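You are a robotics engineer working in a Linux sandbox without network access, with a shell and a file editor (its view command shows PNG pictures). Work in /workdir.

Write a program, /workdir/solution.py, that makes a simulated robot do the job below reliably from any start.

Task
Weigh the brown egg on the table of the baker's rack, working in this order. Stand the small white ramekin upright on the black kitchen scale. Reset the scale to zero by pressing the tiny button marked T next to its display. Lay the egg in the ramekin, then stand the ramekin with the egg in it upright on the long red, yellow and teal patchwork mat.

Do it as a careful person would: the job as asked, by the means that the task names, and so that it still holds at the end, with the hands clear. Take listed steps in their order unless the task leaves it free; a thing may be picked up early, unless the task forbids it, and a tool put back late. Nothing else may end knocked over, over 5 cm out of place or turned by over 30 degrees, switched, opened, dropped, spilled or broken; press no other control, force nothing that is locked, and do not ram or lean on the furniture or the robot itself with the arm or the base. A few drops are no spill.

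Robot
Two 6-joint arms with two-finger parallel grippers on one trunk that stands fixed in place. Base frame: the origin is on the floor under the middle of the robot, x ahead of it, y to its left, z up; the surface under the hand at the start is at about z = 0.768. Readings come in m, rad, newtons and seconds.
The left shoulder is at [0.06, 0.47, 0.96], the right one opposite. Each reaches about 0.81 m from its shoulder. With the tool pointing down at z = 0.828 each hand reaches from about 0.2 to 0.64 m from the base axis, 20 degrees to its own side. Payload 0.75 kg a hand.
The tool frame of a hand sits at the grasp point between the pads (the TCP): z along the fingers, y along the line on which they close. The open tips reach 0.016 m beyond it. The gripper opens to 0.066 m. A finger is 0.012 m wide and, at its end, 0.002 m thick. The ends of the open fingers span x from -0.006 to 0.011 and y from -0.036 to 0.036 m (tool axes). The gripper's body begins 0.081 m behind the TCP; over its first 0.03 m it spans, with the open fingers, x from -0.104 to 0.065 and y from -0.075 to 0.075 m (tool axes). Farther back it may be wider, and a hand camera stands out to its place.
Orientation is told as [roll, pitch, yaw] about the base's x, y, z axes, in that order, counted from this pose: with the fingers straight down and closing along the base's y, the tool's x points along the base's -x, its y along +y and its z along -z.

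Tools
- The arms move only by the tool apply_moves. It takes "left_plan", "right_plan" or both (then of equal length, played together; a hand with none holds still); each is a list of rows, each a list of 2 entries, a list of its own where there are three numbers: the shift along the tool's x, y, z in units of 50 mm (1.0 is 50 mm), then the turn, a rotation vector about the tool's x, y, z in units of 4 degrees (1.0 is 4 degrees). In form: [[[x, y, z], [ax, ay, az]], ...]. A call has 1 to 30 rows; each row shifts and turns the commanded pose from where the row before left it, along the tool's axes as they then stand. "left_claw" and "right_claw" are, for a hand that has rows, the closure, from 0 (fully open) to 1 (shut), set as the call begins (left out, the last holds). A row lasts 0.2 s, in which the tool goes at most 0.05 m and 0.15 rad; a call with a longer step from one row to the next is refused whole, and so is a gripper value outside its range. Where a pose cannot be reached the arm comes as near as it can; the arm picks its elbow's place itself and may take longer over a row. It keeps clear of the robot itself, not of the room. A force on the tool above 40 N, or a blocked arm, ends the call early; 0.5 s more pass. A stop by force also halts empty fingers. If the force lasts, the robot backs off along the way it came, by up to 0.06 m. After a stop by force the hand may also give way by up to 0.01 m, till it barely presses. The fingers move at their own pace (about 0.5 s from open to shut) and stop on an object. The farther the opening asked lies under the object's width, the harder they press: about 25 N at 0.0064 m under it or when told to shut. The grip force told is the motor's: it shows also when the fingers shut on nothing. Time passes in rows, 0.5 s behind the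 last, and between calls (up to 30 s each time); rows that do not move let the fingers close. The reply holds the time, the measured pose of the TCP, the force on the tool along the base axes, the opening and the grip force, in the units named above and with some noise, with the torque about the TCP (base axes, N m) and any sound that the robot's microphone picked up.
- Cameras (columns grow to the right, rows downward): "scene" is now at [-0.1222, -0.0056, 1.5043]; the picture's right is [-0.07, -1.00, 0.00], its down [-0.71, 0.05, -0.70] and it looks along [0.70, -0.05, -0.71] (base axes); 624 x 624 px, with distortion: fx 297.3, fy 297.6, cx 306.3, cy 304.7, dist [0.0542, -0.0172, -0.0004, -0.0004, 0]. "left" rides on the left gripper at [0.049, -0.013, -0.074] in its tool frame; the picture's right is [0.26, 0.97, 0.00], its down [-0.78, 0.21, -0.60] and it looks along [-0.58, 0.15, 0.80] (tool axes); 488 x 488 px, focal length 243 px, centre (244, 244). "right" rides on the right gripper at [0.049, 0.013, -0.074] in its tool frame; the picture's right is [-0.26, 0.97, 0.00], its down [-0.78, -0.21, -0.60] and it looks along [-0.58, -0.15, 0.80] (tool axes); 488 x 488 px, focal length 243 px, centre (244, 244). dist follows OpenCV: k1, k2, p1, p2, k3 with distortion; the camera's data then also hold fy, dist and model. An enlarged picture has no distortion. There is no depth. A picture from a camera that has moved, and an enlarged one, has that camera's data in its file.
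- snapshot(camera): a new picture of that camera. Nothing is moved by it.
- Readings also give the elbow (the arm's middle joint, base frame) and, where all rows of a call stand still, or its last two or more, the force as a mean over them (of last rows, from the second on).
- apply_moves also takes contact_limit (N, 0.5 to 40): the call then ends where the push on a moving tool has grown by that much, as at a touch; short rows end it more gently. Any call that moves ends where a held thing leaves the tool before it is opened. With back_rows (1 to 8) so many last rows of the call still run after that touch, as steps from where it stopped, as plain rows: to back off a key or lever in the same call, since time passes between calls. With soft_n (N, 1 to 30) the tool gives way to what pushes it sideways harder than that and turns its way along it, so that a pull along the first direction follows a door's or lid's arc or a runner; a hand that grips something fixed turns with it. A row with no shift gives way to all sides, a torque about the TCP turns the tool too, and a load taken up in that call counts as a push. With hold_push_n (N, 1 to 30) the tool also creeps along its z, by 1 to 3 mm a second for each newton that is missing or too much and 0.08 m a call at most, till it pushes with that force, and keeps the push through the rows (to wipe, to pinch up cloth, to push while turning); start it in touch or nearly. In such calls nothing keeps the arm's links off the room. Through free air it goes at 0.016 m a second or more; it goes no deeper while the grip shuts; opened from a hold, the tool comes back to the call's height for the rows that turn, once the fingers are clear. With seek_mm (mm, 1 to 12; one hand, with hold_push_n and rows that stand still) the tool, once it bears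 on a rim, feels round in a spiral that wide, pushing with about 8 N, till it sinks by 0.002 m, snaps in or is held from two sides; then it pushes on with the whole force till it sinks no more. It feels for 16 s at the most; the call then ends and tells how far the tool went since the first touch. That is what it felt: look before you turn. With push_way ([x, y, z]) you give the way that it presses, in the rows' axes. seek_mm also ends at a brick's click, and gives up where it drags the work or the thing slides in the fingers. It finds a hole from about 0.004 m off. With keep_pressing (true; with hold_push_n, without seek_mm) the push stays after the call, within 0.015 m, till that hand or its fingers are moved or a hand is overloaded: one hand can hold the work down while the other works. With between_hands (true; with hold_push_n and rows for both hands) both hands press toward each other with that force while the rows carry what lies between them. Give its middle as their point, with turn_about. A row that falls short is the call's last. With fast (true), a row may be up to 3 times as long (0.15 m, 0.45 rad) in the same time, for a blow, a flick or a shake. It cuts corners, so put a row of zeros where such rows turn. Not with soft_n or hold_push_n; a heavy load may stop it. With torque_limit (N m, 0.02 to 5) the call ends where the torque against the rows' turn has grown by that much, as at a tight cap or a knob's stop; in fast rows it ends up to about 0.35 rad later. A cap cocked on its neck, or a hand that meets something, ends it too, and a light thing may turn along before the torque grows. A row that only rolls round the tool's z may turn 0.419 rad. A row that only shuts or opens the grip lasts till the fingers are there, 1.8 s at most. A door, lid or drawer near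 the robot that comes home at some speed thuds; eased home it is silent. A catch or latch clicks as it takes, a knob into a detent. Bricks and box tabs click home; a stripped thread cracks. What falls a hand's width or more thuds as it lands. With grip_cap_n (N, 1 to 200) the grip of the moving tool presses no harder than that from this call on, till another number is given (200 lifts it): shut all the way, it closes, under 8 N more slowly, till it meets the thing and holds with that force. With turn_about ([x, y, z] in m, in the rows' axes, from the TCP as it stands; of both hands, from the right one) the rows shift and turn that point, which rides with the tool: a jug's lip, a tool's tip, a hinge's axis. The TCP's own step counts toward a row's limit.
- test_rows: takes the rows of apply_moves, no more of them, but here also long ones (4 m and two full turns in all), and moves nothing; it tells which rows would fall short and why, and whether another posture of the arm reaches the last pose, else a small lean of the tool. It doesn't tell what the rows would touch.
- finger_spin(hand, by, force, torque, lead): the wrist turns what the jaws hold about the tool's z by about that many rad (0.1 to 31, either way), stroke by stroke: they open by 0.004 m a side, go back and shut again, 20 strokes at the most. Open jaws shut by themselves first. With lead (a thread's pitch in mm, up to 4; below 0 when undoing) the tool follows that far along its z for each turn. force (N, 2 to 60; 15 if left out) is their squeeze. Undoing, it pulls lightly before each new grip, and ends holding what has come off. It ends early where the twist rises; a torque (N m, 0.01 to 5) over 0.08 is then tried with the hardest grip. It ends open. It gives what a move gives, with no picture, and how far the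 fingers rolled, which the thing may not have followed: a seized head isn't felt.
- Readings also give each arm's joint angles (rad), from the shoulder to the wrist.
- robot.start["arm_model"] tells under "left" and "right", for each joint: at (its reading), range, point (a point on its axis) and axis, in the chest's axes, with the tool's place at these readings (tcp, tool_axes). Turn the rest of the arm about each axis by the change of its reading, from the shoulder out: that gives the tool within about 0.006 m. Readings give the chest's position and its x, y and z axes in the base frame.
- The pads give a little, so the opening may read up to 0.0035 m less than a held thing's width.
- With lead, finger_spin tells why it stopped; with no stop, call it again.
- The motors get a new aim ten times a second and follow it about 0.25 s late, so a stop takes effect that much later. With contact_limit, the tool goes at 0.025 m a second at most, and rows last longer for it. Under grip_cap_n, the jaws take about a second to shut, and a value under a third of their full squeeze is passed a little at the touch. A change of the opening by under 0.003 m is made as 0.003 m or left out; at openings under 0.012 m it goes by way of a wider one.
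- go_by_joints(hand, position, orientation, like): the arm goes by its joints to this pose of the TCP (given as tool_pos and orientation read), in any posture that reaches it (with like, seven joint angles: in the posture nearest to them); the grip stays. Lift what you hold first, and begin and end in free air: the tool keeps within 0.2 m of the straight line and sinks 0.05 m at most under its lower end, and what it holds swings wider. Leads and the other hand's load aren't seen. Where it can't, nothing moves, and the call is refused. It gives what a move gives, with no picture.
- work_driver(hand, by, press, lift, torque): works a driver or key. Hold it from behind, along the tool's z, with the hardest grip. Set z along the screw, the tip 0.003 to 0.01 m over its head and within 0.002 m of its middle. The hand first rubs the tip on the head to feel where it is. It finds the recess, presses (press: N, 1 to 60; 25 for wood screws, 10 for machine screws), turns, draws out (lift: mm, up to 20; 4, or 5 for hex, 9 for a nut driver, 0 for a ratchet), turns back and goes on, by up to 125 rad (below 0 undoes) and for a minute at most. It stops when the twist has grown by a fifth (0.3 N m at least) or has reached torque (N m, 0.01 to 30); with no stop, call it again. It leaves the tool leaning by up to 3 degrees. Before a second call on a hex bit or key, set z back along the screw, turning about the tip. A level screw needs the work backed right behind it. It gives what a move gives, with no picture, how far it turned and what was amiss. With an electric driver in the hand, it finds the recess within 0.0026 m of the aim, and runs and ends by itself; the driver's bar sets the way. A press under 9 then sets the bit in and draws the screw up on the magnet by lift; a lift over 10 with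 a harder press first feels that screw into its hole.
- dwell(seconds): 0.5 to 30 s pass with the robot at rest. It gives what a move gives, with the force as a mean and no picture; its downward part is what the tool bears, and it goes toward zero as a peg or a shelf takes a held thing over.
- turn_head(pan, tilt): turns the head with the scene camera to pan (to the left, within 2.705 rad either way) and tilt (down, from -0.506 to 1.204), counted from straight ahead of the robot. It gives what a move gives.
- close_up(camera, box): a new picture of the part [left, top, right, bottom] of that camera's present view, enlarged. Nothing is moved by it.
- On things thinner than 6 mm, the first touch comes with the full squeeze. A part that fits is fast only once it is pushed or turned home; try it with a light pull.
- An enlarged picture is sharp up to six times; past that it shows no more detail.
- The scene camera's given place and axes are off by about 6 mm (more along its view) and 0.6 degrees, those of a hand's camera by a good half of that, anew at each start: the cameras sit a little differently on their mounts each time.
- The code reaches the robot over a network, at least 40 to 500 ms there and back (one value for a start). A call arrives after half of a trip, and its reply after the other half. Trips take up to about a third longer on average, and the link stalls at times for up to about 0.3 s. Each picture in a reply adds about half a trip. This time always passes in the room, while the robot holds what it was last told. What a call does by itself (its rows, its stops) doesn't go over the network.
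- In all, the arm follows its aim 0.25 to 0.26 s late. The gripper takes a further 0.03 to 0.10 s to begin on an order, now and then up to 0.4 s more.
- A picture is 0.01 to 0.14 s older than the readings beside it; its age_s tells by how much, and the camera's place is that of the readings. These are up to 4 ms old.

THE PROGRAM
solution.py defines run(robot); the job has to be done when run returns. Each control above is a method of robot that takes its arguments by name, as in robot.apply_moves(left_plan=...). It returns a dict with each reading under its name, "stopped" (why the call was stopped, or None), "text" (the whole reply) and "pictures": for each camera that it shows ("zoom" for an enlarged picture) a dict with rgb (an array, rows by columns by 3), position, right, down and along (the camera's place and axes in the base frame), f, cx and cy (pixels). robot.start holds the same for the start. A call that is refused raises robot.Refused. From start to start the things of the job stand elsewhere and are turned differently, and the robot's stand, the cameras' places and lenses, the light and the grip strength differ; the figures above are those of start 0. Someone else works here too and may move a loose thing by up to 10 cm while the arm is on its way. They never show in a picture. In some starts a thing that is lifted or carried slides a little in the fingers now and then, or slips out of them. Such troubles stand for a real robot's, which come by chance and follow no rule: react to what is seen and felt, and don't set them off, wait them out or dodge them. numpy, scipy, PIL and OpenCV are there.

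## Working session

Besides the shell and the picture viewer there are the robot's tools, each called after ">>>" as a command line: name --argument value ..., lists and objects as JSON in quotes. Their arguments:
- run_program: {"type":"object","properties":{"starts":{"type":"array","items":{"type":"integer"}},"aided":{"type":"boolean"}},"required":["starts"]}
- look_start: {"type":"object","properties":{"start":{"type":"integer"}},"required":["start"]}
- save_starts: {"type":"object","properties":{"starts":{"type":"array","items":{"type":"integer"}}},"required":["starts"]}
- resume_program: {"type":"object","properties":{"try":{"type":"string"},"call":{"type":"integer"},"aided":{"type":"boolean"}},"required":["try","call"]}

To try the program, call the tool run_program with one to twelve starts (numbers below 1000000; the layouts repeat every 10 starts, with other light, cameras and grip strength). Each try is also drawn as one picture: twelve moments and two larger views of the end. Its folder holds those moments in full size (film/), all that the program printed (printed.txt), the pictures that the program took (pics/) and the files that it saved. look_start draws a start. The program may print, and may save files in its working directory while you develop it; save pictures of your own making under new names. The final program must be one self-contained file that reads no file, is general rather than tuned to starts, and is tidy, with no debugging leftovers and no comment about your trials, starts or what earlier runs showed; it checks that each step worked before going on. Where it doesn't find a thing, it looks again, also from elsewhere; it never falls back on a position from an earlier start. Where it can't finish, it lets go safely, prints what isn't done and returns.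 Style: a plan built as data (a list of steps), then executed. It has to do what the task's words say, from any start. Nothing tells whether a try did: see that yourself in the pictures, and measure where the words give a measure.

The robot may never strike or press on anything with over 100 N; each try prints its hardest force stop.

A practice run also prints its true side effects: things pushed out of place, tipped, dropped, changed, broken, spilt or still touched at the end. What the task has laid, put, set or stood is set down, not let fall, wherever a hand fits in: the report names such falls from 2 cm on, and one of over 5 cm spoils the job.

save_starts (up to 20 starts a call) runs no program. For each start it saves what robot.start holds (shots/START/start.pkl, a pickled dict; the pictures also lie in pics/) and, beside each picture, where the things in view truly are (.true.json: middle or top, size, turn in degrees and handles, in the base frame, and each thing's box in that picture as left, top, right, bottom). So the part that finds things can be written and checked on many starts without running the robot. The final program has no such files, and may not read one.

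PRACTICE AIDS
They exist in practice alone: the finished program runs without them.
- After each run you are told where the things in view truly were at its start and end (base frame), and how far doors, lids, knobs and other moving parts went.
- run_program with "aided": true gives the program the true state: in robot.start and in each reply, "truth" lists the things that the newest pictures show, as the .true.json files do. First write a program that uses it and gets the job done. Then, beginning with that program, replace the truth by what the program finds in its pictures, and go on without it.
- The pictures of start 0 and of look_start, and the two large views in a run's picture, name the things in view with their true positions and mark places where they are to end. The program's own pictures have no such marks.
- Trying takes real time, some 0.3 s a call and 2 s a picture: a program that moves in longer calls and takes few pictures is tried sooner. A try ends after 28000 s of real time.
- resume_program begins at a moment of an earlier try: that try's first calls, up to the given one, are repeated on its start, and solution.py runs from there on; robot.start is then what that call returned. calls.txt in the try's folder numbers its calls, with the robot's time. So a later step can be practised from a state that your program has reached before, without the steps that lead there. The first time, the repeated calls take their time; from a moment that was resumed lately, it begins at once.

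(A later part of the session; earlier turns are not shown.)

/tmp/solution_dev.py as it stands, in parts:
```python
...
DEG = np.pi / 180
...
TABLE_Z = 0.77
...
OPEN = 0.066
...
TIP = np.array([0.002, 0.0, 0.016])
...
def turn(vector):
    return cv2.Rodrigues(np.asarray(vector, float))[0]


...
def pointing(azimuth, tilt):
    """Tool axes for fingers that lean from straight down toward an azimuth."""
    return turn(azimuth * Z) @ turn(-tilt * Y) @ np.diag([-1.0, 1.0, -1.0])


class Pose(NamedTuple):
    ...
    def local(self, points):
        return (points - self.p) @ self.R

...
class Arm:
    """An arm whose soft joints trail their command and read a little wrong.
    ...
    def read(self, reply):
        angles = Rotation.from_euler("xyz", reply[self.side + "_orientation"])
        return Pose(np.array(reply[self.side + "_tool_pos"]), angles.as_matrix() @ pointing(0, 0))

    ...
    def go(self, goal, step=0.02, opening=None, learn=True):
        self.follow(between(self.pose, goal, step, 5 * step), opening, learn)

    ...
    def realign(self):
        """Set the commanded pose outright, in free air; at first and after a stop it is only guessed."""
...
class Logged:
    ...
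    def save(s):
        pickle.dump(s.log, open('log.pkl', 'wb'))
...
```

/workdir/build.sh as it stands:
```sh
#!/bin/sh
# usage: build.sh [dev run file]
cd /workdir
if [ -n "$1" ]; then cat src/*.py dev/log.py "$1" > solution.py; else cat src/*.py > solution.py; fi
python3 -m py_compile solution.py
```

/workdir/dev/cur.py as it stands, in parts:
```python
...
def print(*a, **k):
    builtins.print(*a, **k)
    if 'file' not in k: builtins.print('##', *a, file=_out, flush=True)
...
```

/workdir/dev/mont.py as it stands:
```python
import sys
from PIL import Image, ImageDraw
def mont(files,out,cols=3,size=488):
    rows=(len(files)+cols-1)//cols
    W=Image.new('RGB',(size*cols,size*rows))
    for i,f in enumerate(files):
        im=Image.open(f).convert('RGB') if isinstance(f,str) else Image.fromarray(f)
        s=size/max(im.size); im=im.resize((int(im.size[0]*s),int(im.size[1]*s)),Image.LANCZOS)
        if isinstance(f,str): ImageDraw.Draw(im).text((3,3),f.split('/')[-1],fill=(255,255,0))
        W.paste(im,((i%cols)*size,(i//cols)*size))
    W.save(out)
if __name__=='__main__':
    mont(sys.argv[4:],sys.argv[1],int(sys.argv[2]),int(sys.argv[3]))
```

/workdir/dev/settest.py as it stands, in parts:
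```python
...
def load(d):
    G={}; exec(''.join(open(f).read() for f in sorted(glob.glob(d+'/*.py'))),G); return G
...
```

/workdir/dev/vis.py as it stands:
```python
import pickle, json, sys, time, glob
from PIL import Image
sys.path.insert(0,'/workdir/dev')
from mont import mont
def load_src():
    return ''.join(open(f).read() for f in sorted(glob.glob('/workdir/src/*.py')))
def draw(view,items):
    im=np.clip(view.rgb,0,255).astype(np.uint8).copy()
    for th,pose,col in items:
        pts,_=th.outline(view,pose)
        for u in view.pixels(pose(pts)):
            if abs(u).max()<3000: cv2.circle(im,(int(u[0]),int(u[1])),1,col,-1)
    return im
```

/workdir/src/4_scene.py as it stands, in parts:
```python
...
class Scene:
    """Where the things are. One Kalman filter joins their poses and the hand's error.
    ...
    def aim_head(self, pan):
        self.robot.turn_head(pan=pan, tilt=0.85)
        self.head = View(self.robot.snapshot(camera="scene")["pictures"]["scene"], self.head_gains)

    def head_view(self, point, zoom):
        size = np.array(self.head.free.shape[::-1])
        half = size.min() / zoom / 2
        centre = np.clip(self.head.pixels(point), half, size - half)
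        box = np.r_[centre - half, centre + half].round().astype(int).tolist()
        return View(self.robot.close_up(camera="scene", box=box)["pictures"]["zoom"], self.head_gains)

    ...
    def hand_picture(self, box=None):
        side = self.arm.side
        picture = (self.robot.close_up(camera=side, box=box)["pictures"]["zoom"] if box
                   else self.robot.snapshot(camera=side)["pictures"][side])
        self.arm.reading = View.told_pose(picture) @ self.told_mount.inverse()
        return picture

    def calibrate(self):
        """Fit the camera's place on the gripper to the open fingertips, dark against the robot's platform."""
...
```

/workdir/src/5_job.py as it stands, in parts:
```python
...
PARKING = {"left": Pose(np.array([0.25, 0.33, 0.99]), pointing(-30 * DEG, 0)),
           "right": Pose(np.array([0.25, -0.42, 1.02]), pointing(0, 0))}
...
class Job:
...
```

```bash
cd /workdir; ls runs | tail -30; ls dev; cat dev/calshow.py; cat dev/tr.sh; dev/tr.sh runs/025*73 0 190 | head -90
```

```text
014_start47
014_start48
015_start46
016_start46
017_start46
018_start50
018_start53
018_start54
018_start55
018_start56
018_start59
019_start55
020_start55
021_start50
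022_start50
023_start53
024_start55
024_start60
024_start61
024_start62
024_start66
024_start67
025_start63
025_start64
025_start68
025_start69
025_start70
025_start71
025_start72
025_start73
base.py
calshow.py
cur.py
eggfp.py
exp_walls.py
fing.py
fit0.py
geo.py
headtest.py
hybrid.py
kin.py
log.py
looks.py
mkset.py
mont.py
plancheck.py
probe.py
replay.py
run1.py
run2.py
sagfit.py
settest.py
sub.py
supports.py
tr.sh
trace.py
truth.py
vis.py
import sys
exec(open('/workdir/dev/vis.py').read()); exec(load_src())
np.set_printoptions(precision=1,suppress=True)
ims=[]
for RUN in sys.argv[1:]:
    L=pickle.load(open(RUN+'/log.pkl','rb'))
    for i,(n,k,r) in enumerate(L[:10]):
        if n!='close_up' or k['camera']!='left': continue
        class R:
            start=L[0][2]
            def close_up(**k): return r
        s=Scene(R,Arm(R,'left')); ok=s.calibrate()
        print(RUN,i,ok,round(s.mount_agreement,2),(s.mount.p-s.told_mount.p)*1000,turn_vector(s.mount.R@s.told_mount.R.T)/DEG)
        v=View(r['pictures']['zoom'],s.hand_gains,s.mount)
        im=np.clip(v.rgb*1.3,0,255).astype(np.uint8).copy()
        for u in v.pixels(finger_edges(OPEN)[0]): cv2.circle(im,(int(u[0]),int(u[1])),1,(255,0,0) if ok else (255,0,255),-1)
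        for u in v.pixels(finger_edges(OPEN)[0],s.told_mount): cv2.circle(im,(int(u[0]),int(u[1])),1,(0,0,255),-1)
        f=f'/tmp/c_{RUN[5:]}_{i}.png'; Image.fromarray(im).save(f); ims.append(f)
import subprocess; subprocess.run(['python3','/workdir/dev/mont.py','/tmp/m.png','3','560']+ims[:6])
#!/bin/sh
# compact trace: tr.sh run [from-call]
awk -v from=${2:-0} '{ if ($1 ~ /^[0-9]+$/) n=$1; if (n+0>=from) print }' $1/trace.txt | grep -v '  route' | sed -E "s/ +/ /g; s/\[ /[/g; s/ \]/]/g; s/ q \[[^]]*\] F/ F/; s/array//g; s/'//g; s/ l move [0-9]+//; s/, mat .*//; s/ t [0-9.]+$//" | cut -c1-${3:-200}
1 r move 10 [250. -420. 1020.] miss [0.2 0.1 3.4] F [-1.9, -0.6, 2.9] w 0.066
3 [40. 140. 950.] miss [0.6 0. -2.5] F [0.8, 5.0, -4.9] w 0.066
4 calibrate True 0.81 [-2.2 -1. 2.2]
5 [250. 330. 990.] miss [-0.4 0. 0.6] F [-7.9, 6.2, -5.4] w 0.066
 filled False 0.001
10 survey 2.4s [scale [394.5 212.7 788.] y0 t0, ramekin [418.5 66.4 770.] y0 t0, egg [580.7 53.6 791.2] y-54 t0
 filled False 0.001
15 survey 2.5s [scale [393.9 214.4 788.] y-0 t0, ramekin [417.7 68.1 770.] y0 t0, egg [579.4 55.4 791.2] y-54 t0
## Next: stand the ramekin on the scale
 choose 0.7s az -58 tilt 10 q [-0.89, 0.9, 1.19, -0.03, 0.87, 0.14]
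16 [386.3 58.1 877.3] miss [0. 0.4 0.2] F [-6.9, 9.9, -3.9] w 0.066
17 look 0.3s [ramekin [416.9 67.7 770.] y0 t0] e [0.1 -0. 0. 1.1 1.2 0.1] [6.6 2.5 0.7] 
 choose 0.8s az -48 tilt 10 q [-0.92, 0.91, 1.17, -0.0, 0.86, -0.09]
18 [393.5 45.9 835.1] miss [0.8 -0.3 0.2] F [-4.2, 6.7, -1.8] w 0.0319
19 look 0.1s [ramekin [416.8 67.9 770.] y-0 t0] e [0.1 -0.1 -0. 1.1 1.6 0.6] [8.1 1.4 0.6] 
20 [393.3 46.1 827.1] miss [0.5 -0.8 0.4] F [0.4, -2.9, -1.9] w 0.0319
21 [393.3 46.1 803.1] miss [0.4 -0.3 0.9] F [-6.1, 6.1, -1.7] w 0.0319
22 grip 200 0.0065 32.9
23 [393.3 45.4 818.1] miss [0.5 -0.4 -1.1] F [2.5, -3.0, -2.7] w 0.0065
24 look 0.1s [ramekin [418.4 65.2 783.4] y-0 t4] e [0.1 -0.1 -0. 1.1 1.6 0.6] [8.1 1.4 0.6] (([5.3, 32.5, 33.8]), np.float64(20.1))
25 [483.4 187.9 838.2] miss [0.2 0.7 -1.9] F [1.8, 0.0, -3.5] w 0.0065
26 look 0.1s [ramekin [499. 214.6 801.] y18 t0] e [0.1 -0.1 -0. 1.1 1.6 0.6] [8.1 1.4 0.6] (([5.3, 32.5, 33.8]), np.float64(20.0))
27 [483.3 187.9 832.1] miss [-0.5 0.8 -1.3] F [0.4, -0.1, -3.2] w 0.0065
28 [483.3 187.9 820.1] miss [0.9 -1.3 3.4] F [8.2, -4.9, 0.6] w 0.0065
29 [484.2 186.6 823.5] miss [-0.7 -0. 0.1] F [-4.5, 3.3, -3.8] w 0.0264
30 [484.2 186.6 853.5] miss [1.4 -0.7 1.4] F [9.6, -4.6, -1.0] w 0.0264
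31 [250. 330. 990.] miss [-0.3 -0.3 0.4] F [-0.4, 2.2, 2.9] w 0.0264
 filled False 0.011
34 survey 2.4s [scale [394. 214.4 788.] y-0 t0, ramekin [503.1 212.8 788.] y18 t0, egg [579.3 55.4 791.2] y-54 t0
## Next: reset the scale to zero
 choose 0.0s az -43 tilt 0 q [-0.77, 0.76, 1.44, -0.02, 0.92, -0.03]
35 [395.3 158. 882.] miss [-0.4 0.1 -0.4] F [-0.1, 0.8, -2.9] w 0.066
36 look 0.1s [scale [395.1 212.3 788.] y1 t0, ramekin [501.3 211.8 788.] y18 t0, egg [576.3 60.5 791.7] y-63 t5] e [-0.1 -0. -0. 1. 1.8 2.1] [12.9 0.4 0.8] 
 choose 0.0s az -43 tilt 0 q [-0.77, 0.75, 1.45, -0.02, 0.91, -0.06]
37 [397.3 155.9 827.] miss [-0.1 -0.9 0.8] F [-1.6, -0.1, -1.7] w 0.0499
38 look 0.2s [scale [395. 212.1 787.9] y1 t0, egg [576.4 60.5 791.7] y-65 t9] e [-0.1 -0. 0.1 1.1 1.6 2.1] [12.9 0.2 2.4] 
39 grip 200 0.0 23.8
40 [397.3 155.8 812.9] miss [-0.8 0.2 -0.2] F [-1.0, 1.9, -3.2] w 0.0
41 [397.3 155.8 795.9] miss [-0.8 -0.2 11.8] F [-5.2, 5.8, 16.9] w 0.0
42 [397.3 155.8 831.9] miss [0.4 -0.5 1.5] F [1.4, -0.9, -2.1] w 0.0
43 [250. 330. 990.] miss [-0.3 -1.2 0.1] F [-2.5, 1.6, -0.7] w 0.0
 filled False 0.008
46 survey 2.7s [scale [394. 214.3 788.] y-0 t0, ramekin [503.1 212.8 788.] y18 t0, egg [579.3 55.4 791.2] y-54 t0
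47 zero? True
## Next: lay the egg in the ramekin
 choose 1.0s az -62 tilt 45 q [-0.58, 1.09, 1.05, -0.94, 0.41, 1.2]
48 [560.4 90.3 858.8] miss [0.4 -0.4 0.2] F [2.0, -1.7, -1.2] w 0.066
49 look 0.1s [egg [577.1 56.2 791.9] y-59 t7] e [-0. 0.3 0.4 1.7 1.5 1.9] [13.6 -1.1 2.6] 
 choose 0.7s az -66 tilt 45 q [-0.56, 1.09, 1.03, -0.98, 0.48, 1.3]
50 [575.3 60.3 824.1] miss [0.3 0.3 2.9] F [-0.4, 0.3, -0.2] w 0.066
51 look 0.1s [egg [577.4 54.7 791.7] y-60 t10] e [0.1 0.2 0.2 1.6 1.9 2.] [13. -0. 2.4] 
52 [575.6 58.7 799.] miss [0.8 0.2 1.] F [-5.7, 3.0, -1.1] w 0.066
53 look 0.1s [egg [577.4 54.4 791.6] y-60 t11] e [0.1 0.1 0.2 1.8 2.1 2.1] [12.9 -0. 2.4] 
54 grip 10 0.0413 9.8
55 [577.1 58.7 815.5] miss [-0.3 0.7 -3.] F [-3.4, 1.6, -2.1] w 0.0413
56 look 0.0s [egg [582.3 52.2 801.3] y-57 t1] e [0.1 0.1 0.2 1.8 2.1 2.1] [12.9 -0. 2.4] (([3.1, 3.2, 14.6]), np.float64(-0.2))
 choose 0.1s az -15 tilt 5 q [-0.56, 0.81, 1.24, -0.0, 0.97, -0.34]
57 [504. 209.2 871.5] miss [-1.9 -0.4 -3.5] F [3.9, -2.1, -2.5] w 0.0413
58 look 0.1s [egg [501.6 208.6 854.9] y0 t42, ramekin [504.6 214.1 788.] y18 t0] e [0. 0.1 0.1 1.3 1.4 2.1] [12. -0.5 2.8] (([3.1, 3.5, 14.9]), np.float64(-0.1))
59 [505.3 210.2 861.5] miss [-1.9 -0.1 -1.7] F [1.0, 0.7, -1.6] w 0.0413
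60 [505.3 210.2 861.5] miss [-0.1 -0.4 0.5] F [-6.7, 3.7, -2.5] w 0.0413
61 look 0.1s [egg [504.4 213.3 847.7] y1 t43, ramekin [505. 213.7 788.] y18 t0] e [0. 0. 0.1 1.2 1.3 2.2] [11.7 -0.4 2.9] (([3.2, 3.4, 14.6]), np.float64(-0.2))
62 [506. 209.9 839.5] miss [-0.2 -0.5 0.4] F [1.2, -1.9, -1.6] w 0.0413
63 look 0.1s [egg [504. 212.7 825.3] y6 t48, ramekin [506.8 212.8 787.9] y18 t0] e [-0. 0.2 0.4 1.3 0.5 2.2] [10.7 -0.4 5.7] (([4.1, 3.6, 14.9]), np.float64(0.6))
64 [505.6 208.6 840.5] miss [-0.1 0.3 -0.1] F [-0.8, 0.2, -1.3] w 0.0456
65 [505.6 208.6 870.5] miss [0.3 -0.2 -2.2] F [3.6, -3.5, -0.8] w 0.0456
66 [250. 330. 990.] miss [0.1 -0.8 -0.1] F [-3.7, 1.2, -3.0] w 0.0458
70 survey 5.8s [scale [393.9 214.3 788.] y-0 t0, ramekin none, egg none
76 survey 5.3s [scale [393.9 214.3 788.] y-0 t0, ramekin none, egg none
82 survey 4.0s [scale [394.2 210.7 788.] y0 t0, ramekin none, egg [395.2 -193.7 796.2] y106 t0
88 survey 2.1s [scale [394.5 212.6 788.] y0 t0, ramekin none, egg [395.2 -193.7 796.2] y106 t0
89 [330. 250. 930.] miss [-0.3 0.6 -3.3] F [2.8, -0.3, -1.4] w 0.0468
91 [330. 100. 930.] miss [0.2 -0.3 -0.1] F [-1.7, 3.2, -4.2] w 0.0468
## Trouble: there is no free way
93 [250. 330. 990.] miss [-0.2 -0.7 -0.5] F [2.5, -2.5, 2.8] w 0.0468
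 filled True 0.184
97 survey 1.7s [scale [394.5 212.6 788.] y0 t0, ramekin [352.3 422. 770.] y0 t0, egg [352.3 422. 802.] y-12 t48
## Next: stand the ramekin on the scale
 choose 0.6s az 31 tilt 0 q [-0.24, 0.41, 2.05, -0.02, 0.66, -0.82]
98 [370.4 395.5 885.] miss [-0.3 0.8 -3.3] F [-1.8, 1.9, -6.2] w 0.0468
99 look 0.2s [] e [-0. 0.2 0.4 1.3 0.5 2.2] [10.7 -0.4 5.7] 
## Trouble: the ramekin isnt where it was
100 [250. 330. 990.] miss [-0. 0.9 -0.6] F [-3.5, 2.5, -1.0] w 0.0468
 filled True 0.194
104 survey 1.5s [scale [394.5 212.6 788.] y0 t0, ramekin [344.4 416.6 775.7] y0 t9, egg [345.3 421.6 807.3] y-22 t47
## Next: stand the ramekin on the scale
 choose 0.4s az -61 tilt 13 q [0.05, 0.4, 2.08, -0.4, 0.67, 1.36]
105 [373.3 449. 885.8] miss [-0.2 0.1 -3.3] F [0.9, -0.4, -6.3] w 0.066
106 look 0.2s [scale [396.6 211. 788.] y0 t0, ramekin [341.3 418.3 774.8] y0 t1] e [-0.2 0.1 0. 2.1 1.2 3.1] [15.8 0.1 9.9] 
 choose 0.5s az -60 tilt 5 q [-0.07, 0.37, 2.13, -0.18, 0.59, 1.04]
```

```bash
cd /workdir; cat dev/truth.py; python3 dev/truth.py runs/025_start73 56 70; cat dev/log.py; cat dev/looks.py; for r in runs/024* runs/025* runs/018*; do echo $r; dev/tr.sh $r 0 150 | grep -B3 -A1 -E "w 0.04[5-9]" | grep -E " w 0.0[345]" | head -4 | awk '{print $1, $2,$3,$4, $NF}' | tr '\n' ';'; echo; done
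```

```text
import sys,pickle
L=pickle.load(open(sys.argv[1]+'/log.pkl','rb')); a,b=int(sys.argv[2]),int(sys.argv[3])
for i in range(a,min(b+1,len(L))):
    r=L[i][2]; t=[(t['name'][:3],t['centre'],t['yaw'],t['tilt']) for t in r.get('truth',[]) if t['name'] in('ramekin','hen egg')]
    extra=[f'{k}: {v}' for k,v in r.items() if 'sound' in k or 'heard' in k or (k=='stopped' and v)]
    if (t and r.get('pictures')) or extra: print(i,L[i][0],t if r.get('pictures') else '',*extra)
56 snapshot [('ram', [0.492, 0.208, 0.805], 34.0, 0), ('hen', [0.573, 0.05, 0.801], -58.0, 16)]
58 snapshot [('ram', [0.492, 0.208, 0.805], 34.0, 0), ('hen', [0.492, 0.203, 0.854], -4.0, 53)]
61 snapshot [('ram', [0.492, 0.208, 0.805], 34.0, 0), ('hen', [0.494, 0.208, 0.847], -3.0, 54)]
63 snapshot [('ram', [0.495, 0.208, 0.805], 35.0, 0), ('hen', [0.495, 0.208, 0.825], -3.0, 53)]
67 close_up [('ram', [0.237, 0.331, 0.955], 20.0, 5), ('hen', [0.238, 0.329, 0.97], -14.0, 58)]
68 close_up [('ram', [0.237, 0.331, 0.955], 20.0, 5), ('hen', [0.238, 0.329, 0.97], -14.0, 58)]
69 close_up [('ram', [0.237, 0.331, 0.955], 20.0, 5), ('hen', [0.238, 0.329, 0.97], -14.0, 58)]
70 close_up [('ram', [0.237, 0.331, 0.955], 20.0, 5), ('hen', [0.238, 0.329, 0.97], -14.0, 58)]


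# ---- development only
import pickle, time
class Logged:
    def __init__(s, robot):
        s._r = robot; s.start = robot.start; s.Refused = robot.Refused; s.log = [('start', None, robot.start)]
    def __getattr__(s, name):
        def call(**k):
            r = getattr(s._r, name)(**k); s.log.append((name, k, r)); return r
        return call
    def save(s):
        pickle.dump(s.log, open('log.pkl', 'wb'))
class Replay:
    class Refused(Exception): pass
    class End(BaseException): pass
    def __init__(s, run):
        s.log = pickle.load(open(run + '/log.pkl', 'rb')); s.start = s.log[0][2]; s.i = 0
    def __getattr__(s, name):
        def call(**k):
            s.i += 1
            if s.i >= len(s.log) or s.log[s.i][0] != name: raise Replay.End(f'{s.i} {name}')
            return s.log[s.i][2]
        return call
# usage: looks.py run out.png cols size call... : replay, and draw the beliefs after the looks at these calls
import sys
exec(open('/workdir/dev/vis.py').read())
RUN,OUT,COLS,SIZE=sys.argv[1:5]; CALLS=[int(a) for a in sys.argv[5:]]
exec(open(RUN+'/solution.py').read().replace("open('trace.txt', 'w')","open('/tmp/trace.txt','w')"))
print=lambda *a,**k: None
ims=[]; _hv=Scene.hand_view; _lk=Scene.look
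def hv(s):
    s._v=_hv(s); return s._v
def lk(s,*a):
    r=_lk(s,*a)
    if s.robot.i in CALLS:
        v=s._v; v.camera=s.arm.pose@s.mount
        im=draw(v,[(t,t.pose,(0,255,0) if t in r else (255,0,255)) for t in s.things if t.pose and v.depth(t.pose.p)>0.02])
        cv2.putText(im,str(s.robot.i),(5,20),0,.7,(255,255,0),2)
        f=f'/tmp/l{len(ims)}.png'; Image.fromarray(im).save(f); ims.append(f)
        if s.robot.i==max(CALLS): raise Replay.End()
    return r
Scene.hand_view=hv; Scene.look=lk
try: run(Replay(RUN))
except Replay.End: pass
import subprocess; subprocess.run(['python3','/workdir/dev/mont.py',OUT,COLS,SIZE]+ims)
runs/024_start55
32 [345.7 109.1 827.] 0.0497;64 [458.4 170.3 839.3] 0.042;66 [459.4 171.2 840.1] 0.049;67 [459.4 171.2 870.1] 0.049;
runs/024_start60
32 [437.9 190.9 827.] 0.0497;57 [543.1 247.4 839.6] 0.0421;59 [542.7 247.5 839.8] 0.049;60 [542.7 247.5 869.8] 0.049;
runs/024_start61
33 [386.8 93.2 827.] 0.0496;57 [492.5 142.6 840.] 0.0417;59 [491.6 143.1 839.1] 0.0487;60 [491.6 143.1 869.1] 0.0487;
runs/024_start62
32 [374.5 97.8 827.] 0.0498;57 [479.3 155.5 839.6] 0.0421;59 [478.2 155.9 838.6] 0.0491;60 [478.2 155.9 868.6] 0.0491;
runs/024_start66
76 [481.7 167.4 839.2] 0.0403;77 [481.7 167.4 839.2] 0.0403;79 [480.2 168.4 838.1] 0.0473;80 [480.2 168.4 868.1] 0.0473;
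runs/024_start67
48 [393.7 198.2 827.] 0.0498;115 [491.3 255.8 839.6] 0.0423;116 [491.3 255.8 839.6] 0.0423;118 [491.3 256. 841.2] 0.0493;
runs/025_start63
32 [387.7 131.9 827.] 0.0495;59 [494.5 187.4 839.6] 0.0415;61 [492.5 188. 839.] 0.0485;62 [492.5 188. 869.] 0.0485;
runs/025_start64

runs/025_start68
59 [558.3 218.9 839.6] 0.0416;61 [558.4 218.5 840.1] 0.0486;62 [558.4 218.5 870.1] 0.0486;63 [250. 330. 990.] 0.0486;
runs/025_start69
32 [443.5 161.8 827.] 0.0499;79 [553.9 216.5 840.] 0.0411;80 [553.9 216.5 840.] 0.0411;82 [552.6 215.2 840.1] 0.0482;
runs/025_start70
60 [536.9 267.7 839.6] 0.0422;62 [535.9 268.9 839.4] 0.0491;63 [535.9 268.9 869.4] 0.0491;64 [250. 330. 990.] 0.0491;
runs/025_start71
61 [500.6 158.8 839.6] 0.042;62 [500.6 158.8 839.6] 0.042;64 [501.2 157.9 841.5] 0.0489;65 [501.2 157.9 871.5] 0.0489;
runs/025_start72
32 [388.9 107.3 827.] 0.0497;58 [490.6 168.8 839.6] 0.0415;60 [489. 170.2 838.9] 0.0485;61 [489. 170.2 868.9] 0.0485;
runs/025_start73
37 [397.3 155.9 827.] 0.0499;62 [506. 209.9 839.5] 0.0413;64 [505.6 208.6 840.5] 0.0456;65 [505.6 208.6 870.5] 0.0456;
runs/018_start50
57 [549.4 263.6 839.6] 0.0422;58 [549.4 263.6 839.6] 0.0422;60 [548.9 264.3 837.5] 0.0488;61 [548.9 264.3 867.5] 0.0488;
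runs/018_start53
32 [393.3 149. 827.] 0.0498;57 [505.1 205.9 839.6] 0.0417;58 [505.1 205.9 839.6] 0.0417;60 [504.2 203.8 839.5] 0.0487;
runs/018_start54
57 [558.4 199.1 840.] 0.0418;59 [558.8 199. 839.5] 0.0486;60 [558.8 199. 869.5] 0.0486;61 [250. 330. 990.] 0.0486;
runs/018_start55
36 [345.8 109.4 827.] 0.0497;65 [451.1 164.3 839.6] 0.0409;67 [450.9 165.2 839.5] 0.0479;68 [450.9 165.2 869.5] 0.0479;
runs/018_start56
32 [393.9 117.7 827.] 0.0498;82 [495. 177.9 839.2] 0.0404;83 [495. 177.9 839.2] 0.0404;85 [494.7 177.7 839.] 0.0476;
runs/018_start59
32 [425. 145.1 827.] 0.0499;74 [528.6 189.7 839.7] 0.0411;76 [529.2 189.8 840.8] 0.0481;77 [529.2 189.8 870.8] 0.0481;
```

```bash
cd /workdir; grep -h calibrate runs/02[45]*/trace.txt; cat > dev/exp_cal.py <<'EOF'

def run(robot):
    robot = Logged(robot)
    try:
        job = Job(robot)
        job.spare.go(PARKING["right"], 0.035)
        job.arm.realign()
        for azimuth in (-95, -15, -175, -55):
            pose = Pose(np.array([0.02, 0.16, 0.95]) - 0.03 * turn(azimuth * DEG * Z) @ X, pointing(azimuth * DEG, -15 * DEG))
            job.arm.go(pose, 0.035, OPEN)
            job.scene.hand_picture([110, 70, 370, 330])
        job.arm.go(PARKING["left"], 0.035)
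        job.scene.aim_head(0.0)
        job.scene.head_view(np.array([0.52, 0, TABLE_Z]), 1.8)
        job.scene.head_view(np.array([0.5, 0.12, TABLE_Z]), 3.1)
        job.scene.head_view(np.array([0.5, -0.25, TABLE_Z]), 3.1)
    finally:
        robot.save()
EOF
./build.sh dev/exp_cal.py
```

```text
4 calibrate True 1.0 [ 2.1 -3.7 -1.8]
4 calibrate True 1.0 [ 4.4  2.5 -1. ]
4 calibrate True 1.0 [-3.1  0.8 -1.4]
4 calibrate True 1.0 [ 2.9  0.2 -0.2]
4 calibrate True 0.99 [-3.1 -1.3  0.7]
4 calibrate True 1.0 [-2.5 -1.5 -4.7]
4 calibrate True 0.97 [-0.5 -3.3 -0.5]
4 calibrate False 0.64 [5.1 3.1 0.6]
6 calibrate False 0.64 [5.1 3.1 0.6]
8 calibrate True 1.0 [ 7.7  0.3 -6.3]
4 calibrate True 0.97 [-0.  -0.2  2.6]
4 calibrate True 1.0 [-3.6  1.1 -0.2]
4 calibrate True 0.97 [ 1.7 -4.8  2.8]
4 calibrate True 1.0 [ 3.6 -3.8 -8.8]
4 calibrate True 1.0 [-0.5  1.5 -3.3]
4 calibrate True 0.81 [-2.2 -1.   2.2]
```

>>> run_program --starts '[73,55,74,75,76,77,78,79]' --aided true

```text
start 73: the program ran to its end; ended at 34 s after 17 calls; force stops 0; side effects: none; picture: runs/026_start73/film.png
truly, at the start (base frame, m): ramekin middle [0.408, 0.065, 0.787], turned 20.0 degrees; kitchen scale pan top [0.488, 0.21, 0.788], turned -90.0 degrees; kitchen scale tare button middle [0.384, 0.155, 0.789], slid to -0.0 (shut 0.0, open 0.002); hen egg middle [0.568, 0.052, 0.791], turned -59.0 degrees; quilted table mat middle [0.431, -0.233, 0.773], its own corners [[0.502, -0.474, 0.773], [0.501, 0.002, 0.773], [0.363, 0.008, 0.773], [0.364, -0.469, 0.773]], 100% lying open; kitchen scale middle [0.47, 0.21, 0.779], turned -90.0 degrees; bread box door middle [0.564, -0.215, 0.882], turned to -0.0 degrees (shut 0.0, open 92.0); blue canning jar middle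 [0.615, -0.25, 1.181], turned 90.0 degrees
truly, at the end (base frame, m): ramekin middle [0.408, 0.065, 0.787], turned 20.0 degrees; kitchen scale pan top [0.488, 0.21, 0.788], turned -90.0 degrees; kitchen scale tare button middle [0.384, 0.155, 0.789], slid to -0.0 (shut 0.0, open 0.002); hen egg middle [0.568, 0.052, 0.791], turned -59.0 degrees; quilted table mat middle [0.431, -0.233, 0.773], its own corners [[0.502, -0.474, 0.773], [0.501, 0.002, 0.773], [0.363, 0.008, 0.773], [0.364, -0.469, 0.773]], 100% lying open; kitchen scale middle [0.47, 0.21, 0.779], turned -90.0 degrees; bread box door middle [0.564, -0.215, 0.882], turned to -0.0 degrees (shut 0.0, open 92.0); microwave stop button middle [0.501, 0.661, 1.068], slid to -0.0 (shut 0.0, open 0.002); microwave start button middle [0.539, 0.633, 1.068], slid to -0.0 (shut 0.0, open 0.002); blue canning jar middle [0.615, -0.25, 1.181], turned 90.0 degrees; microwave timer dial middle [0.513, 0.636, 1.15], turned to 0.0 degrees (shut 0.0, open 270.0)
truly, parts that move: kitchen scale tare button slides from 0 (shut) to 2 (open) mm: -0 at the start, -0 to -0 on the way, -0 at the end; bread box door turns from 0 (shut) to 92 (open) degrees: -0 at the start, -0 to -0 on the way, -0 at the end; microwave stop button slides from 0 (shut) to 2 (open) mm: -0 at the start, -0 to -0 on the way, -0 at the end; microwave start button slides from 0 (shut) to 2 (open) mm: -0 at the start, -0 to -0 on the way, -0 at the end; microwave timer dial turns from 0 (shut) to 270 (open) degrees: 0 at the start, 0 to 0 on the way, 0 at the end

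start 55: the program ran to its end; ended at 34 s after 17 calls; force stops 0; side effects: none; picture: runs/026_start55/film.png
truly, at the start (base frame, m): ramekin middle [0.358, 0.011, 0.787], turned -65.0 degrees; kitchen scale pan top [0.438, 0.16, 0.788], turned -90.0 degrees; kitchen scale tare button middle [0.334, 0.105, 0.789], slid to -0.0 (shut 0.0, open 0.002); hen egg middle [0.6, 0.011, 0.791], turned -33.0 degrees; quilted table mat middle [0.381, -0.283, 0.773], its own corners [[0.452, -0.524, 0.773], [0.451, -0.048, 0.773], [0.313, -0.042, 0.773], [0.314, -0.519, 0.773]], 100% lying open; kitchen scale middle [0.42, 0.16, 0.779], turned -90.0 degrees; bread box door middle [0.514, -0.265, 0.882], turned to -0.0 degrees (shut 0.0, open 92.0); blue canning jar middle [0.565, -0.3, 1.181], turned 90.0 degrees; bread box middle [0.639, -0.265, 0.884], turned -90.0 degrees; mug middle [0.702, 0.185, 1.172], turned -165.0 degrees; mug middle [0.702, -0.145, 1.172], turned 165.0 degrees; mug middle [0.701, 0.02, 1.172], turned 180.0 degrees; mug middle [0.704, -0.311, 1.172], turned 150.0 degrees
truly, at the end (base frame, m): ramekin middle [0.358, 0.011, 0.787], turned -65.0 degrees; kitchen scale pan top [0.438, 0.16, 0.788], turned -90.0 degrees; kitchen scale tare button middle [0.334, 0.105, 0.789], slid to -0.0 (shut 0.0, open 0.002); hen egg middle [0.6, 0.011, 0.791], turned -33.0 degrees; quilted table mat middle [0.381, -0.283, 0.773], its own corners [[0.452, -0.524, 0.773], [0.451, -0.048, 0.773], [0.313, -0.042, 0.773], [0.314, -0.519, 0.773]], 100% lying open; kitchen scale middle [0.42, 0.16, 0.779], turned -90.0 degrees; bread box door middle [0.514, -0.265, 0.882], turned to -0.0 degrees (shut 0.0, open 92.0); microwave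 stop button middle [0.451, 0.611, 1.068], slid to -0.0 (shut 0.0, open 0.002); microwave start button middle [0.489, 0.583, 1.068], slid to -0.0 (shut 0.0, open 0.002); blue canning jar middle [0.565, -0.3, 1.181], turned 90.0 degrees; microwave timer dial middle [0.463, 0.586, 1.15], turned to 0.0 degrees (shut 0.0, open 270.0); air fryer timer dial middle [0.328, 0.732, 0.815], turned to 0.0 degrees (shut 0.0, open 240.0); microwave door middle [0.284, 0.747, 1.152], turned to 0.0 degrees (shut 0.0, open 100.0)
truly, parts that move: kitchen scale tare button slides from 0 (shut) to 2 (open) mm: -0 at the start, -0 to -0 on the way, -0 at the end; bread box door turns from 0 (shut) to 92 (open) degrees: -0 at the start, -0 to -0 on the way, -0 at the end; microwave stop button slides from 0 (shut) to 2 (open) mm: -0 at the start, -0 to -0 on the way, -0 at the end; microwave start button slides from 0 (shut) to 2 (open) mm: -0 at the start, -0 to -0 on the way, -0 at the end; microwave timer dial turns from 0 (shut) to 270 (open) degrees: 0 at the start, 0 to 0 on the way, 0 at the end; air fryer timer dial turns from 0 (shut) to 240 (open) degrees: 0 at the start, 0 to 0 on the way, 0 at the end; microwave door turns from 0 (shut) to 100 (open) degrees: 0 at the start, 0 to 0 on the way, 0 at the end

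start 74: the program ran to its end; ended at 41 s after 17 calls; force stops 0; side effects: none; picture: runs/026_start74/film.png
truly, at the start (base frame, m): ramekin middle [0.471, 0.06, 0.787], turned 23.0 degrees; kitchen scale pan top [0.538, 0.21, 0.788], turned -90.0 degrees; kitchen scale tare button middle [0.434, 0.155, 0.789], slid to -0.0 (shut 0.0, open 0.002); hen egg middle [0.601, 0.046, 0.791], turned -169.0 degrees; quilted table mat middle [0.481, -0.233, 0.773], its own corners [[0.552, -0.474, 0.773], [0.551, 0.002, 0.773], [0.413, 0.008, 0.773], [0.414, -0.469, 0.773]], 100% lying open; bread box door middle [0.614, -0.215, 0.882], turned to -0.0 degrees (shut 0.0, open 92.0); kitchen scale middle [0.52, 0.21, 0.779], turned -90.0 degrees; blue canning jar middle [0.665, -0.25, 1.181], turned 90.0 degrees
truly, at the end (base frame, m): ramekin middle [0.471, 0.06, 0.787], turned 23.0 degrees; kitchen scale pan top [0.538, 0.21, 0.788], turned -90.0 degrees; kitchen scale tare button middle [0.434, 0.155, 0.789], slid to -0.0 (shut 0.0, open 0.002); hen egg middle [0.601, 0.046, 0.791], turned -169.0 degrees; quilted table mat middle [0.481, -0.233, 0.773], its own corners [[0.552, -0.474, 0.773], [0.551, 0.002, 0.773], [0.413, 0.008, 0.773], [0.414, -0.469, 0.773]], 100% lying open; kitchen scale middle [0.52, 0.21, 0.779], turned -90.0 degrees; bread box door middle [0.614, -0.215, 0.882], turned to -0.0 degrees (shut 0.0, open 92.0)
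truly, parts that move: kitchen scale tare button slides from 0 (shut) to 2 (open) mm: -0 at the start, -0 to -0 on the way, -0 at the end; bread box door turns from 0 (shut) to 92 (open) degrees: -0 at the start, -0 to -0 on the way, -0 at the end

start 75: the program ran to its end; ended at 36 s after 17 calls; force stops 0; side effects: none; picture: runs/026_start75/film.png
truly, at the start (base frame, m): ramekin middle [0.358, 0.011, 0.787], turned -65.0 degrees; kitchen scale pan top [0.438, 0.16, 0.788], turned -90.0 degrees; kitchen scale tare button middle [0.334, 0.105, 0.789], slid to -0.0 (shut 0.0, open 0.002); hen egg middle [0.6, 0.011, 0.791], turned -33.0 degrees; quilted table mat middle [0.381, -0.283, 0.773], its own corners [[0.452, -0.524, 0.773], [0.451, -0.048, 0.773], [0.313, -0.042, 0.773], [0.314, -0.519, 0.773]], 100% lying open; blue canning jar middle [0.565, -0.3, 1.181], turned 90.0 degrees; bread box door middle [0.514, -0.265, 0.882], turned to -0.0 degrees (shut 0.0, open 92.0); kitchen scale middle [0.42, 0.16, 0.779], turned -90.0 degrees; mug middle [0.702, -0.145, 1.172], turned 165.0 degrees; bread box middle [0.639, -0.265, 0.884], turned -90.0 degrees; mug middle [0.704, -0.311, 1.172], turned 150.0 degrees; mug middle [0.701, 0.02, 1.172], turned 180.0 degrees
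truly, at the end (base frame, m): ramekin middle [0.358, 0.011, 0.787], turned -65.0 degrees; kitchen scale pan top [0.438, 0.16, 0.788], turned -90.0 degrees; kitchen scale tare button middle [0.334, 0.105, 0.789], slid to -0.0 (shut 0.0, open 0.002); hen egg middle [0.6, 0.011, 0.791], turned -33.0 degrees; quilted table mat middle [0.381, -0.283, 0.773], its own corners [[0.452, -0.524, 0.773], [0.451, -0.048, 0.773], [0.313, -0.042, 0.773], [0.314, -0.519, 0.773]], 100% lying open; kitchen scale middle [0.42, 0.16, 0.779], turned -90.0 degrees; bread box door middle [0.514, -0.265, 0.882], turned to -0.0 degrees (shut 0.0, open 92.0); microwave stop button middle [0.451, 0.611, 1.068], slid to -0.0 (shut 0.0, open 0.002); microwave start button middle [0.489, 0.583, 1.068], slid to -0.0 (shut 0.0, open 0.002); blue canning jar middle [0.565, -0.3, 1.181], turned 90.0 degrees; microwave timer dial middle [0.463, 0.586, 1.15], turned to 0.0 degrees (shut 0.0, open 270.0); air fryer timer dial middle [0.328, 0.732, 0.815], turned to 0.0 degrees (shut 0.0, open 240.0); microwave door middle [0.284, 0.747, 1.152], turned to 0.0 degrees (shut 0.0, open 100.0)
truly, parts that move: kitchen scale tare button slides from 0 (shut) to 2 (open) mm: -0 at the start, -0 to -0 on the way, -0 at the end; bread box door turns from 0 (shut) to 92 (open) degrees: -0 at the start, -0 to -0 on the way, -0 at the end; air fryer timer dial turns from 0 (shut) to 240 (open) degrees: 0 at the start, 0 to 0 on the way, 0 at the end; microwave stop button slides from 0 (shut) to 2 (open) mm: -0 at the start, -0 to -0 on the way, -0 at the end; microwave start button slides from 0 (shut) to 2 (open) mm: -0 at the start, -0 to -0 on the way, -0 at the end; microwave timer dial turns from 0 (shut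) to 270 (open) degrees: 0 at the start, 0 to 0 on the way, 0 at the end; microwave door turns from 0 (shut) to 100 (open) degrees: 0 at the start, 0 to 0 on the way, 0 at the end

start 76: the program ran to its end; ended at 38 s after 17 calls; force stops 0; side effects: none; picture: runs/026_start76/film.png
truly, at the start (base frame, m): ramekin middle [0.38, 0.01, 0.787], turned 90.0 degrees; kitchen scale pan top [0.488, 0.16, 0.788], turned -90.0 degrees; kitchen scale tare button middle [0.384, 0.105, 0.789], slid to -0.0 (shut 0.0, open 0.002); hen egg middle [0.653, 0.009, 0.791], turned -153.0 degrees; quilted table mat middle [0.431, -0.283, 0.773], its own corners [[0.502, -0.524, 0.773], [0.501, -0.048, 0.773], [0.363, -0.042, 0.773], [0.364, -0.519, 0.773]], 100% lying open; kitchen scale middle [0.47, 0.16, 0.779], turned -90.0 degrees; bread box door middle [0.564, -0.265, 0.882], turned to -0.0 degrees (shut 0.0, open 92.0); blue canning jar middle [0.615, -0.3, 1.181], turned 90.0 degrees; bread box middle [0.689, -0.265, 0.884], turned -90.0 degrees; mug middle [0.752, -0.145, 1.172], turned 165.0 degrees
truly, at the end (base frame, m): ramekin middle [0.38, 0.01, 0.787], turned 90.0 degrees; kitchen scale pan top [0.488, 0.16, 0.788], turned -90.0 degrees; kitchen scale tare button middle [0.384, 0.105, 0.789], slid to -0.0 (shut 0.0, open 0.002); hen egg middle [0.653, 0.009, 0.791], turned -153.0 degrees; quilted table mat middle [0.431, -0.283, 0.773], its own corners [[0.502, -0.524, 0.773], [0.501, -0.048, 0.773], [0.363, -0.042, 0.773], [0.364, -0.519, 0.773]], 100% lying open; kitchen scale middle [0.47, 0.16, 0.779], turned -90.0 degrees; bread box door middle [0.564, -0.265, 0.882], turned to -0.0 degrees (shut 0.0, open 92.0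); microwave stop button middle [0.501, 0.611, 1.068], slid to -0.0 (shut 0.0, open 0.002); microwave start button middle [0.539, 0.583, 1.068], slid to -0.0 (shut 0.0, open 0.002); microwave timer dial middle [0.513, 0.586, 1.15], turned to 0.0 degrees (shut 0.0, open 270.0); blue canning jar middle [0.615, -0.3, 1.181], turned 90.0 degrees
truly, parts that move: kitchen scale tare button slides from 0 (shut) to 2 (open) mm: -0 at the start, -0 to -0 on the way, -0 at the end; bread box door turns from 0 (shut) to 92 (open) degrees: -0 at the start, -0 to -0 on the way, -0 at the end; microwave stop button slides from 0 (shut) to 2 (open) mm: -0 at the start, -0 to -0 on the way, -0 at the end; microwave start button slides from 0 (shut) to 2 (open) mm: -0 at the start, -0 to -0 on the way, -0 at the end; microwave timer dial turns from 0 (shut) to 270 (open) degrees: 0 at the start, 0 to 0 on the way, 0 at the end

start 77: the program ran to its end; ended at 42 s after 17 calls; force stops 0; side effects: none; picture: runs/026_start77/film.png
truly, at the start (base frame, m): ramekin middle [0.363, 0.118, 0.787], turned -2.0 degrees; kitchen scale pan top [0.488, 0.26, 0.788], turned -90.0 degrees; kitchen scale tare button middle [0.384, 0.205, 0.789], slid to -0.0 (shut 0.0, open 0.002); hen egg middle [0.463, 0.119, 0.791], turned -36.0 degrees; quilted table mat middle [0.431, -0.183, 0.773], its own corners [[0.502, -0.424, 0.773], [0.501, 0.052, 0.773], [0.363, 0.058, 0.773], [0.364, -0.419, 0.773]], 100% lying open; bread box door middle [0.564, -0.165, 0.882], turned to -0.0 degrees (shut 0.0, open 92.0); blue canning jar middle [0.615, -0.2, 1.181], turned 90.0 degrees; kitchen scale middle [0.47, 0.26, 0.779], turned -90.0 degrees; bread box middle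 [0.689, -0.165, 0.884], turned -90.0 degrees; mug middle [0.752, 0.285, 1.172], turned -165.0 degrees; mug middle [0.752, -0.045, 1.172], turned 165.0 degrees
truly, at the end (base frame, m): ramekin middle [0.363, 0.118, 0.787], turned -2.0 degrees; kitchen scale pan top [0.488, 0.26, 0.788], turned -90.0 degrees; kitchen scale tare button middle [0.384, 0.205, 0.789], slid to -0.0 (shut 0.0, open 0.002); hen egg middle [0.463, 0.119, 0.791], turned -36.0 degrees; quilted table mat middle [0.431, -0.183, 0.773], its own corners [[0.502, -0.424, 0.773], [0.501, 0.052, 0.773], [0.363, 0.058, 0.773], [0.364, -0.419, 0.773]], 100% lying open; kitchen scale middle [0.47, 0.26, 0.779], turned -90.0 degrees; bread box door middle [0.564, -0.165, 0.882], turned to -0.0 degrees (shut 0.0, open 92.0)
truly, parts that move: kitchen scale tare button slides from 0 (shut) to 2 (open) mm: -0 at the start, -0 to -0 on the way, -0 at the end; bread box door turns from 0 (shut) to 92 (open) degrees: -0 at the start, -0 to -0 on the way, -0 at the end

start 78: the program ran to its end; ended at 41 s after 17 calls; force stops 0; side effects: none; picture: runs/026_start78/film.png
truly, at the start (base frame, m): ramekin middle [0.461, 0.071, 0.787], turned 180.0 degrees; kitchen scale pan top [0.538, 0.21, 0.788], turned -90.0 degrees; kitchen scale tare button middle [0.434, 0.155, 0.789], slid to -0.0 (shut 0.0, open 0.002); hen egg middle [0.622, 0.076, 0.791], turned 8.0 degrees; quilted table mat middle [0.481, -0.232, 0.773], its own corners [[0.553, -0.474, 0.773], [0.551, 0.003, 0.773], [0.413, 0.008, 0.773], [0.414, -0.469, 0.773]], 100% lying open; bread box door middle [0.614, -0.215, 0.882], turned to -0.0 degrees (shut 0.0, open 92.0); kitchen scale middle [0.52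, 0.21, 0.779], turned -90.0 degrees; blue canning jar middle [0.665, -0.25, 1.181], turned 90.0 degrees
truly, at the end (base frame, m): ramekin middle [0.461, 0.071, 0.787], turned 180.0 degrees; kitchen scale pan top [0.538, 0.21, 0.788], turned -90.0 degrees; kitchen scale tare button middle [0.434, 0.155, 0.789], slid to -0.0 (shut 0.0, open 0.002); hen egg middle [0.622, 0.076, 0.791], turned 8.0 degrees; quilted table mat middle [0.481, -0.232, 0.773], its own corners [[0.553, -0.474, 0.773], [0.551, 0.003, 0.773], [0.413, 0.008, 0.773], [0.414, -0.469, 0.773]], 100% lying open; kitchen scale middle [0.52, 0.21, 0.779], turned -90.0 degrees; bread box door middle [0.614, -0.215, 0.882], turned to -0.0 degrees (shut 0.0, open 92.0); microwave stop button middle [0.551, 0.661, 1.068], slid to -0.0 (shut 0.0, open 0.002)
truly, parts that move: kitchen scale tare button slides from 0 (shut) to 2 (open) mm: -0 at the start, -0 to -0 on the way, -0 at the end; bread box door turns from 0 (shut) to 92 (open) degrees: -0 at the start, -0 to -0 on the way, -0 at the end; microwave stop button slides from 0 (shut) to 2 (open) mm: -0 at the start, -0 to -0 on the way, -0 at the end

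start 79: the program ran to its end; ended at 39 s after 17 calls; force stops 0; side effects: none; picture: runs/026_start79/film.png
truly, at the start (base frame, m): ramekin middle [0.413, 0.073, 0.787], turned 7.0 degrees; kitchen scale pan top [0.538, 0.21, 0.788], turned -90.0 degrees; kitchen scale tare button middle [0.434, 0.155, 0.789], slid to -0.0 (shut 0.0, open 0.002); hen egg middle [0.69, 0.09, 0.791], turned -98.0 degrees; quilted table mat middle [0.481, -0.232, 0.773], its own corners [[0.553, -0.474, 0.773], [0.551, 0.003, 0.773], [0.413, 0.008, 0.773], [0.414, -0.469, 0.773]], 100% lying open; bread box door middle [0.614, -0.215, 0.882], turned to -0.0 degrees (shut 0.0, open 92.0); kitchen scale middle [0.52, 0.21, 0.779], turned -90.0 degrees; blue canning jar middle [0.665, -0.25, 1.181], turned 90.0 degrees
truly, at the end (base frame, m): ramekin middle [0.413, 0.073, 0.787], turned 7.0 degrees; kitchen scale pan top [0.538, 0.21, 0.788], turned -90.0 degrees; kitchen scale tare button middle [0.434, 0.155, 0.789], slid to -0.0 (shut 0.0, open 0.002); hen egg middle [0.69, 0.09, 0.791], turned -98.0 degrees; quilted table mat middle [0.481, -0.232, 0.773], its own corners [[0.553, -0.474, 0.773], [0.551, 0.003, 0.773], [0.413, 0.008, 0.773], [0.414, -0.469, 0.773]], 100% lying open; kitchen scale middle [0.52, 0.21, 0.779], turned -90.0 degrees; bread box door middle [0.614, -0.215, 0.882], turned to -0.0 degrees (shut 0.0, open 92.0)
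truly, parts that move: kitchen scale tare button slides from 0 (shut) to 2 (open) mm: -0 at the start, -0 to -0 on the way, -0 at the end; bread box door turns from 0 (shut) to 92 (open) degrees: -0 at the start, -0 to -0 on the way, -0 at the end
```

```bash
cd /workdir; cat dev/vis.py | head -30; cat > t.py <<'EOF'
import sys,glob
exec(open('/workdir/dev/vis.py').read()); exec(load_src())
np.set_printoptions(precision=1,suppress=True)
ims=[]
for RUN in sorted(glob.glob('runs/026*')):
    L=pickle.load(open(RUN+'/log.pkl','rb'))
    pics=[r for n,k,r in L if n=='close_up' and k['camera']=='left']
    comp=np.inf
    for j,r in enumerate(pics):
        out=[]
        pic=dict(r['pictures']['zoom'])
        rgb=np.asarray(pic['rgb'],np.float32)
        comp=np.minimum(comp,rgb*120/np.median(rgb))
        for im in (rgb,comp):
            p=dict(pic); p['rgb']=im
            class R:
                start=L[0][2]
                def close_up(**k): return {'pictures':{'zoom':p}}
            s=Scene(R,Arm(R,'left')); s.mount_agreement=0; ok=s.calibrate()
            tip=s.mount.local(TIP); 
            out.append(f"{s.mount_agreement:.2f} tip {(tip-s.told_mount.local(TIP))*1000}")
        print(RUN[5:],j,' | '.join(out))
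        if RUN[-2:] in('73','55','76'):
            f=f'/tmp/c_{RUN[5:]}_{j}.png'; Image.fromarray(np.clip(rgb*120/np.median(rgb),0,255).astype(np.uint8)).save(f); ims.append(f)
    if RUN[-2:] in('73','55','76'):
        f=f'/tmp/c_{RUN[5:]}_c.png'; Image.fromarray(np.clip(comp,0,255).astype(np.uint8)).save(f); ims.append(f)
import subprocess; subprocess.run(['python3','/workdir/dev/mont.py','/tmp/m.png','5','300']+ims)
EOF
python3 t.py
```

```text
import pickle, json, sys, time, glob
from PIL import Image
sys.path.insert(0,'/workdir/dev')
from mont import mont
def load_src():
    return ''.join(open(f).read() for f in sorted(glob.glob('/workdir/src/*.py')))
def draw(view,items):
    im=np.clip(view.rgb,0,255).astype(np.uint8).copy()
    for th,pose,col in items:
        pts,_=th.outline(view,pose)
        for u in view.pixels(pose(pts)):
            if abs(u).max()<3000: cv2.circle(im,(int(u[0]),int(u[1])),1,col,-1)
    return im
026_start55 0 1.00 tip [3.2 1.5 3.3] | 1.00 tip [3.1 1.5 3.3]
026_start55 1 0.97 tip [3.2 1.4 3.3] | 1.00 tip [3.1 1.5 3.3]
026_start55 2 0.99 tip [3.2 1.5 3.2] | 1.00 tip [3.2 1.5 3.2]
026_start55 3 1.00 tip [3.2 1.5 3.3] | 1.00 tip [3.2 1.5 3.2]
026_start73 0 0.81 tip [ 1.7 -0.4 -2.9] | 0.81 tip [ 1.7 -0.4 -2.9]
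026_start73 1 0.72 tip [ 4.  -2.   3.9] | 1.00 tip [ 4.  -1.8  3.4]
026_start73 2 1.00 tip [ 4.1 -1.9  3.7] | 1.00 tip [ 4.  -1.8  3.4]
026_start73 3 1.00 tip [ 4.  -1.9  3.7] | 1.00 tip [ 4.  -1.8  3.4]
026_start74 0 1.00 tip [0.8 1.3 3.7] | 1.00 tip [0.8 1.3 3.7]
026_start74 1 1.00 tip [0.9 1.3 3.7] | 1.00 tip [0.9 1.3 3.7]
026_start74 2 1.00 tip [0.9 1.4 3.7] | 1.00 tip [0.9 1.4 3.7]
026_start74 3 1.00 tip [0.9 1.3 3.8] | 1.00 tip [0.9 1.4 3.7]
026_start75 0 1.00 tip [-1.4 -0.  -3.1] | 1.00 tip [-1.4 -0.  -3.1]
026_start75 1 0.79 tip [-1.4 -0.1 -3.1] | 1.00 tip [-1.4  0.  -3.3]
026_start75 2 1.00 tip [-1.3 -0.  -3.1] | 1.00 tip [-1.4  0.  -3.3]
026_start75 3 1.00 tip [-1.4 -0.  -3.1] | 1.00 tip [-1.4  0.  -3.3]
026_start76 0 1.00 tip [-2.8  0.9  4.5] | 1.00 tip [-2.8  0.9  4.5]
026_start76 1 1.00 tip [-2.9  0.9  4.6] | 1.00 tip [-2.8  0.9  4.5]
026_start76 2 1.00 tip [-2.8  0.9  4.5] | 1.00 tip [-2.8  1.   4.5]
026_start76 3 1.00 tip [-2.8  0.9  4.5] | 1.00 tip [-2.8  1.   4.5]
026_start77 0 0.99 tip [-1.5 -1.  -0.1] | 1.00 tip [-1.5 -1.  -0.1]
026_start77 1 0.90 tip [-1.5 -1.  -0.1] | 1.00 tip [-1.5 -0.9 -0.3]
026_start77 2 1.00 tip [-1.5 -1.  -0.2] | 1.00 tip [-1.5 -0.9 -0.3]
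026_start77 3 1.00 tip [-1.5 -1.  -0.2] | 1.00 tip [-1.5 -0.9 -0.3]
026_start78 0 0.99 tip [ 3.3 -1.  -0.8] | 0.99 tip [ 3.3 -1.  -0.8]
026_start78 1 0.86 tip [ 3.2 -1.1 -0.6] | 0.99 tip [ 3.3 -1.  -0.9]
026_start78 2 0.99 tip [ 3.3 -1.  -0.8] | 0.99 tip [ 3.3 -1.  -0.9]
026_start78 3 0.99 tip [ 3.3 -1.  -0.8] | 0.99 tip [ 3.3 -1.  -0.9]
026_start79 0 0.96 tip [ 0.9 -0.9 -7. ] | 0.96 tip [ 0.9 -0.8 -7. ]
026_start79 1 0.96 tip [ 0.9 -0.9 -7. ] | 0.96 tip [ 0.9 -0.8 -7. ]
026_start79 2 0.96 tip [ 1.  -0.8 -7. ] | 0.96 tip [ 0.9 -0.8 -7.1]
026_start79 3 0.96 tip [ 0.9 -0.9 -7. ] | 0.96 tip [ 0.9 -0.8 -7.1]
```

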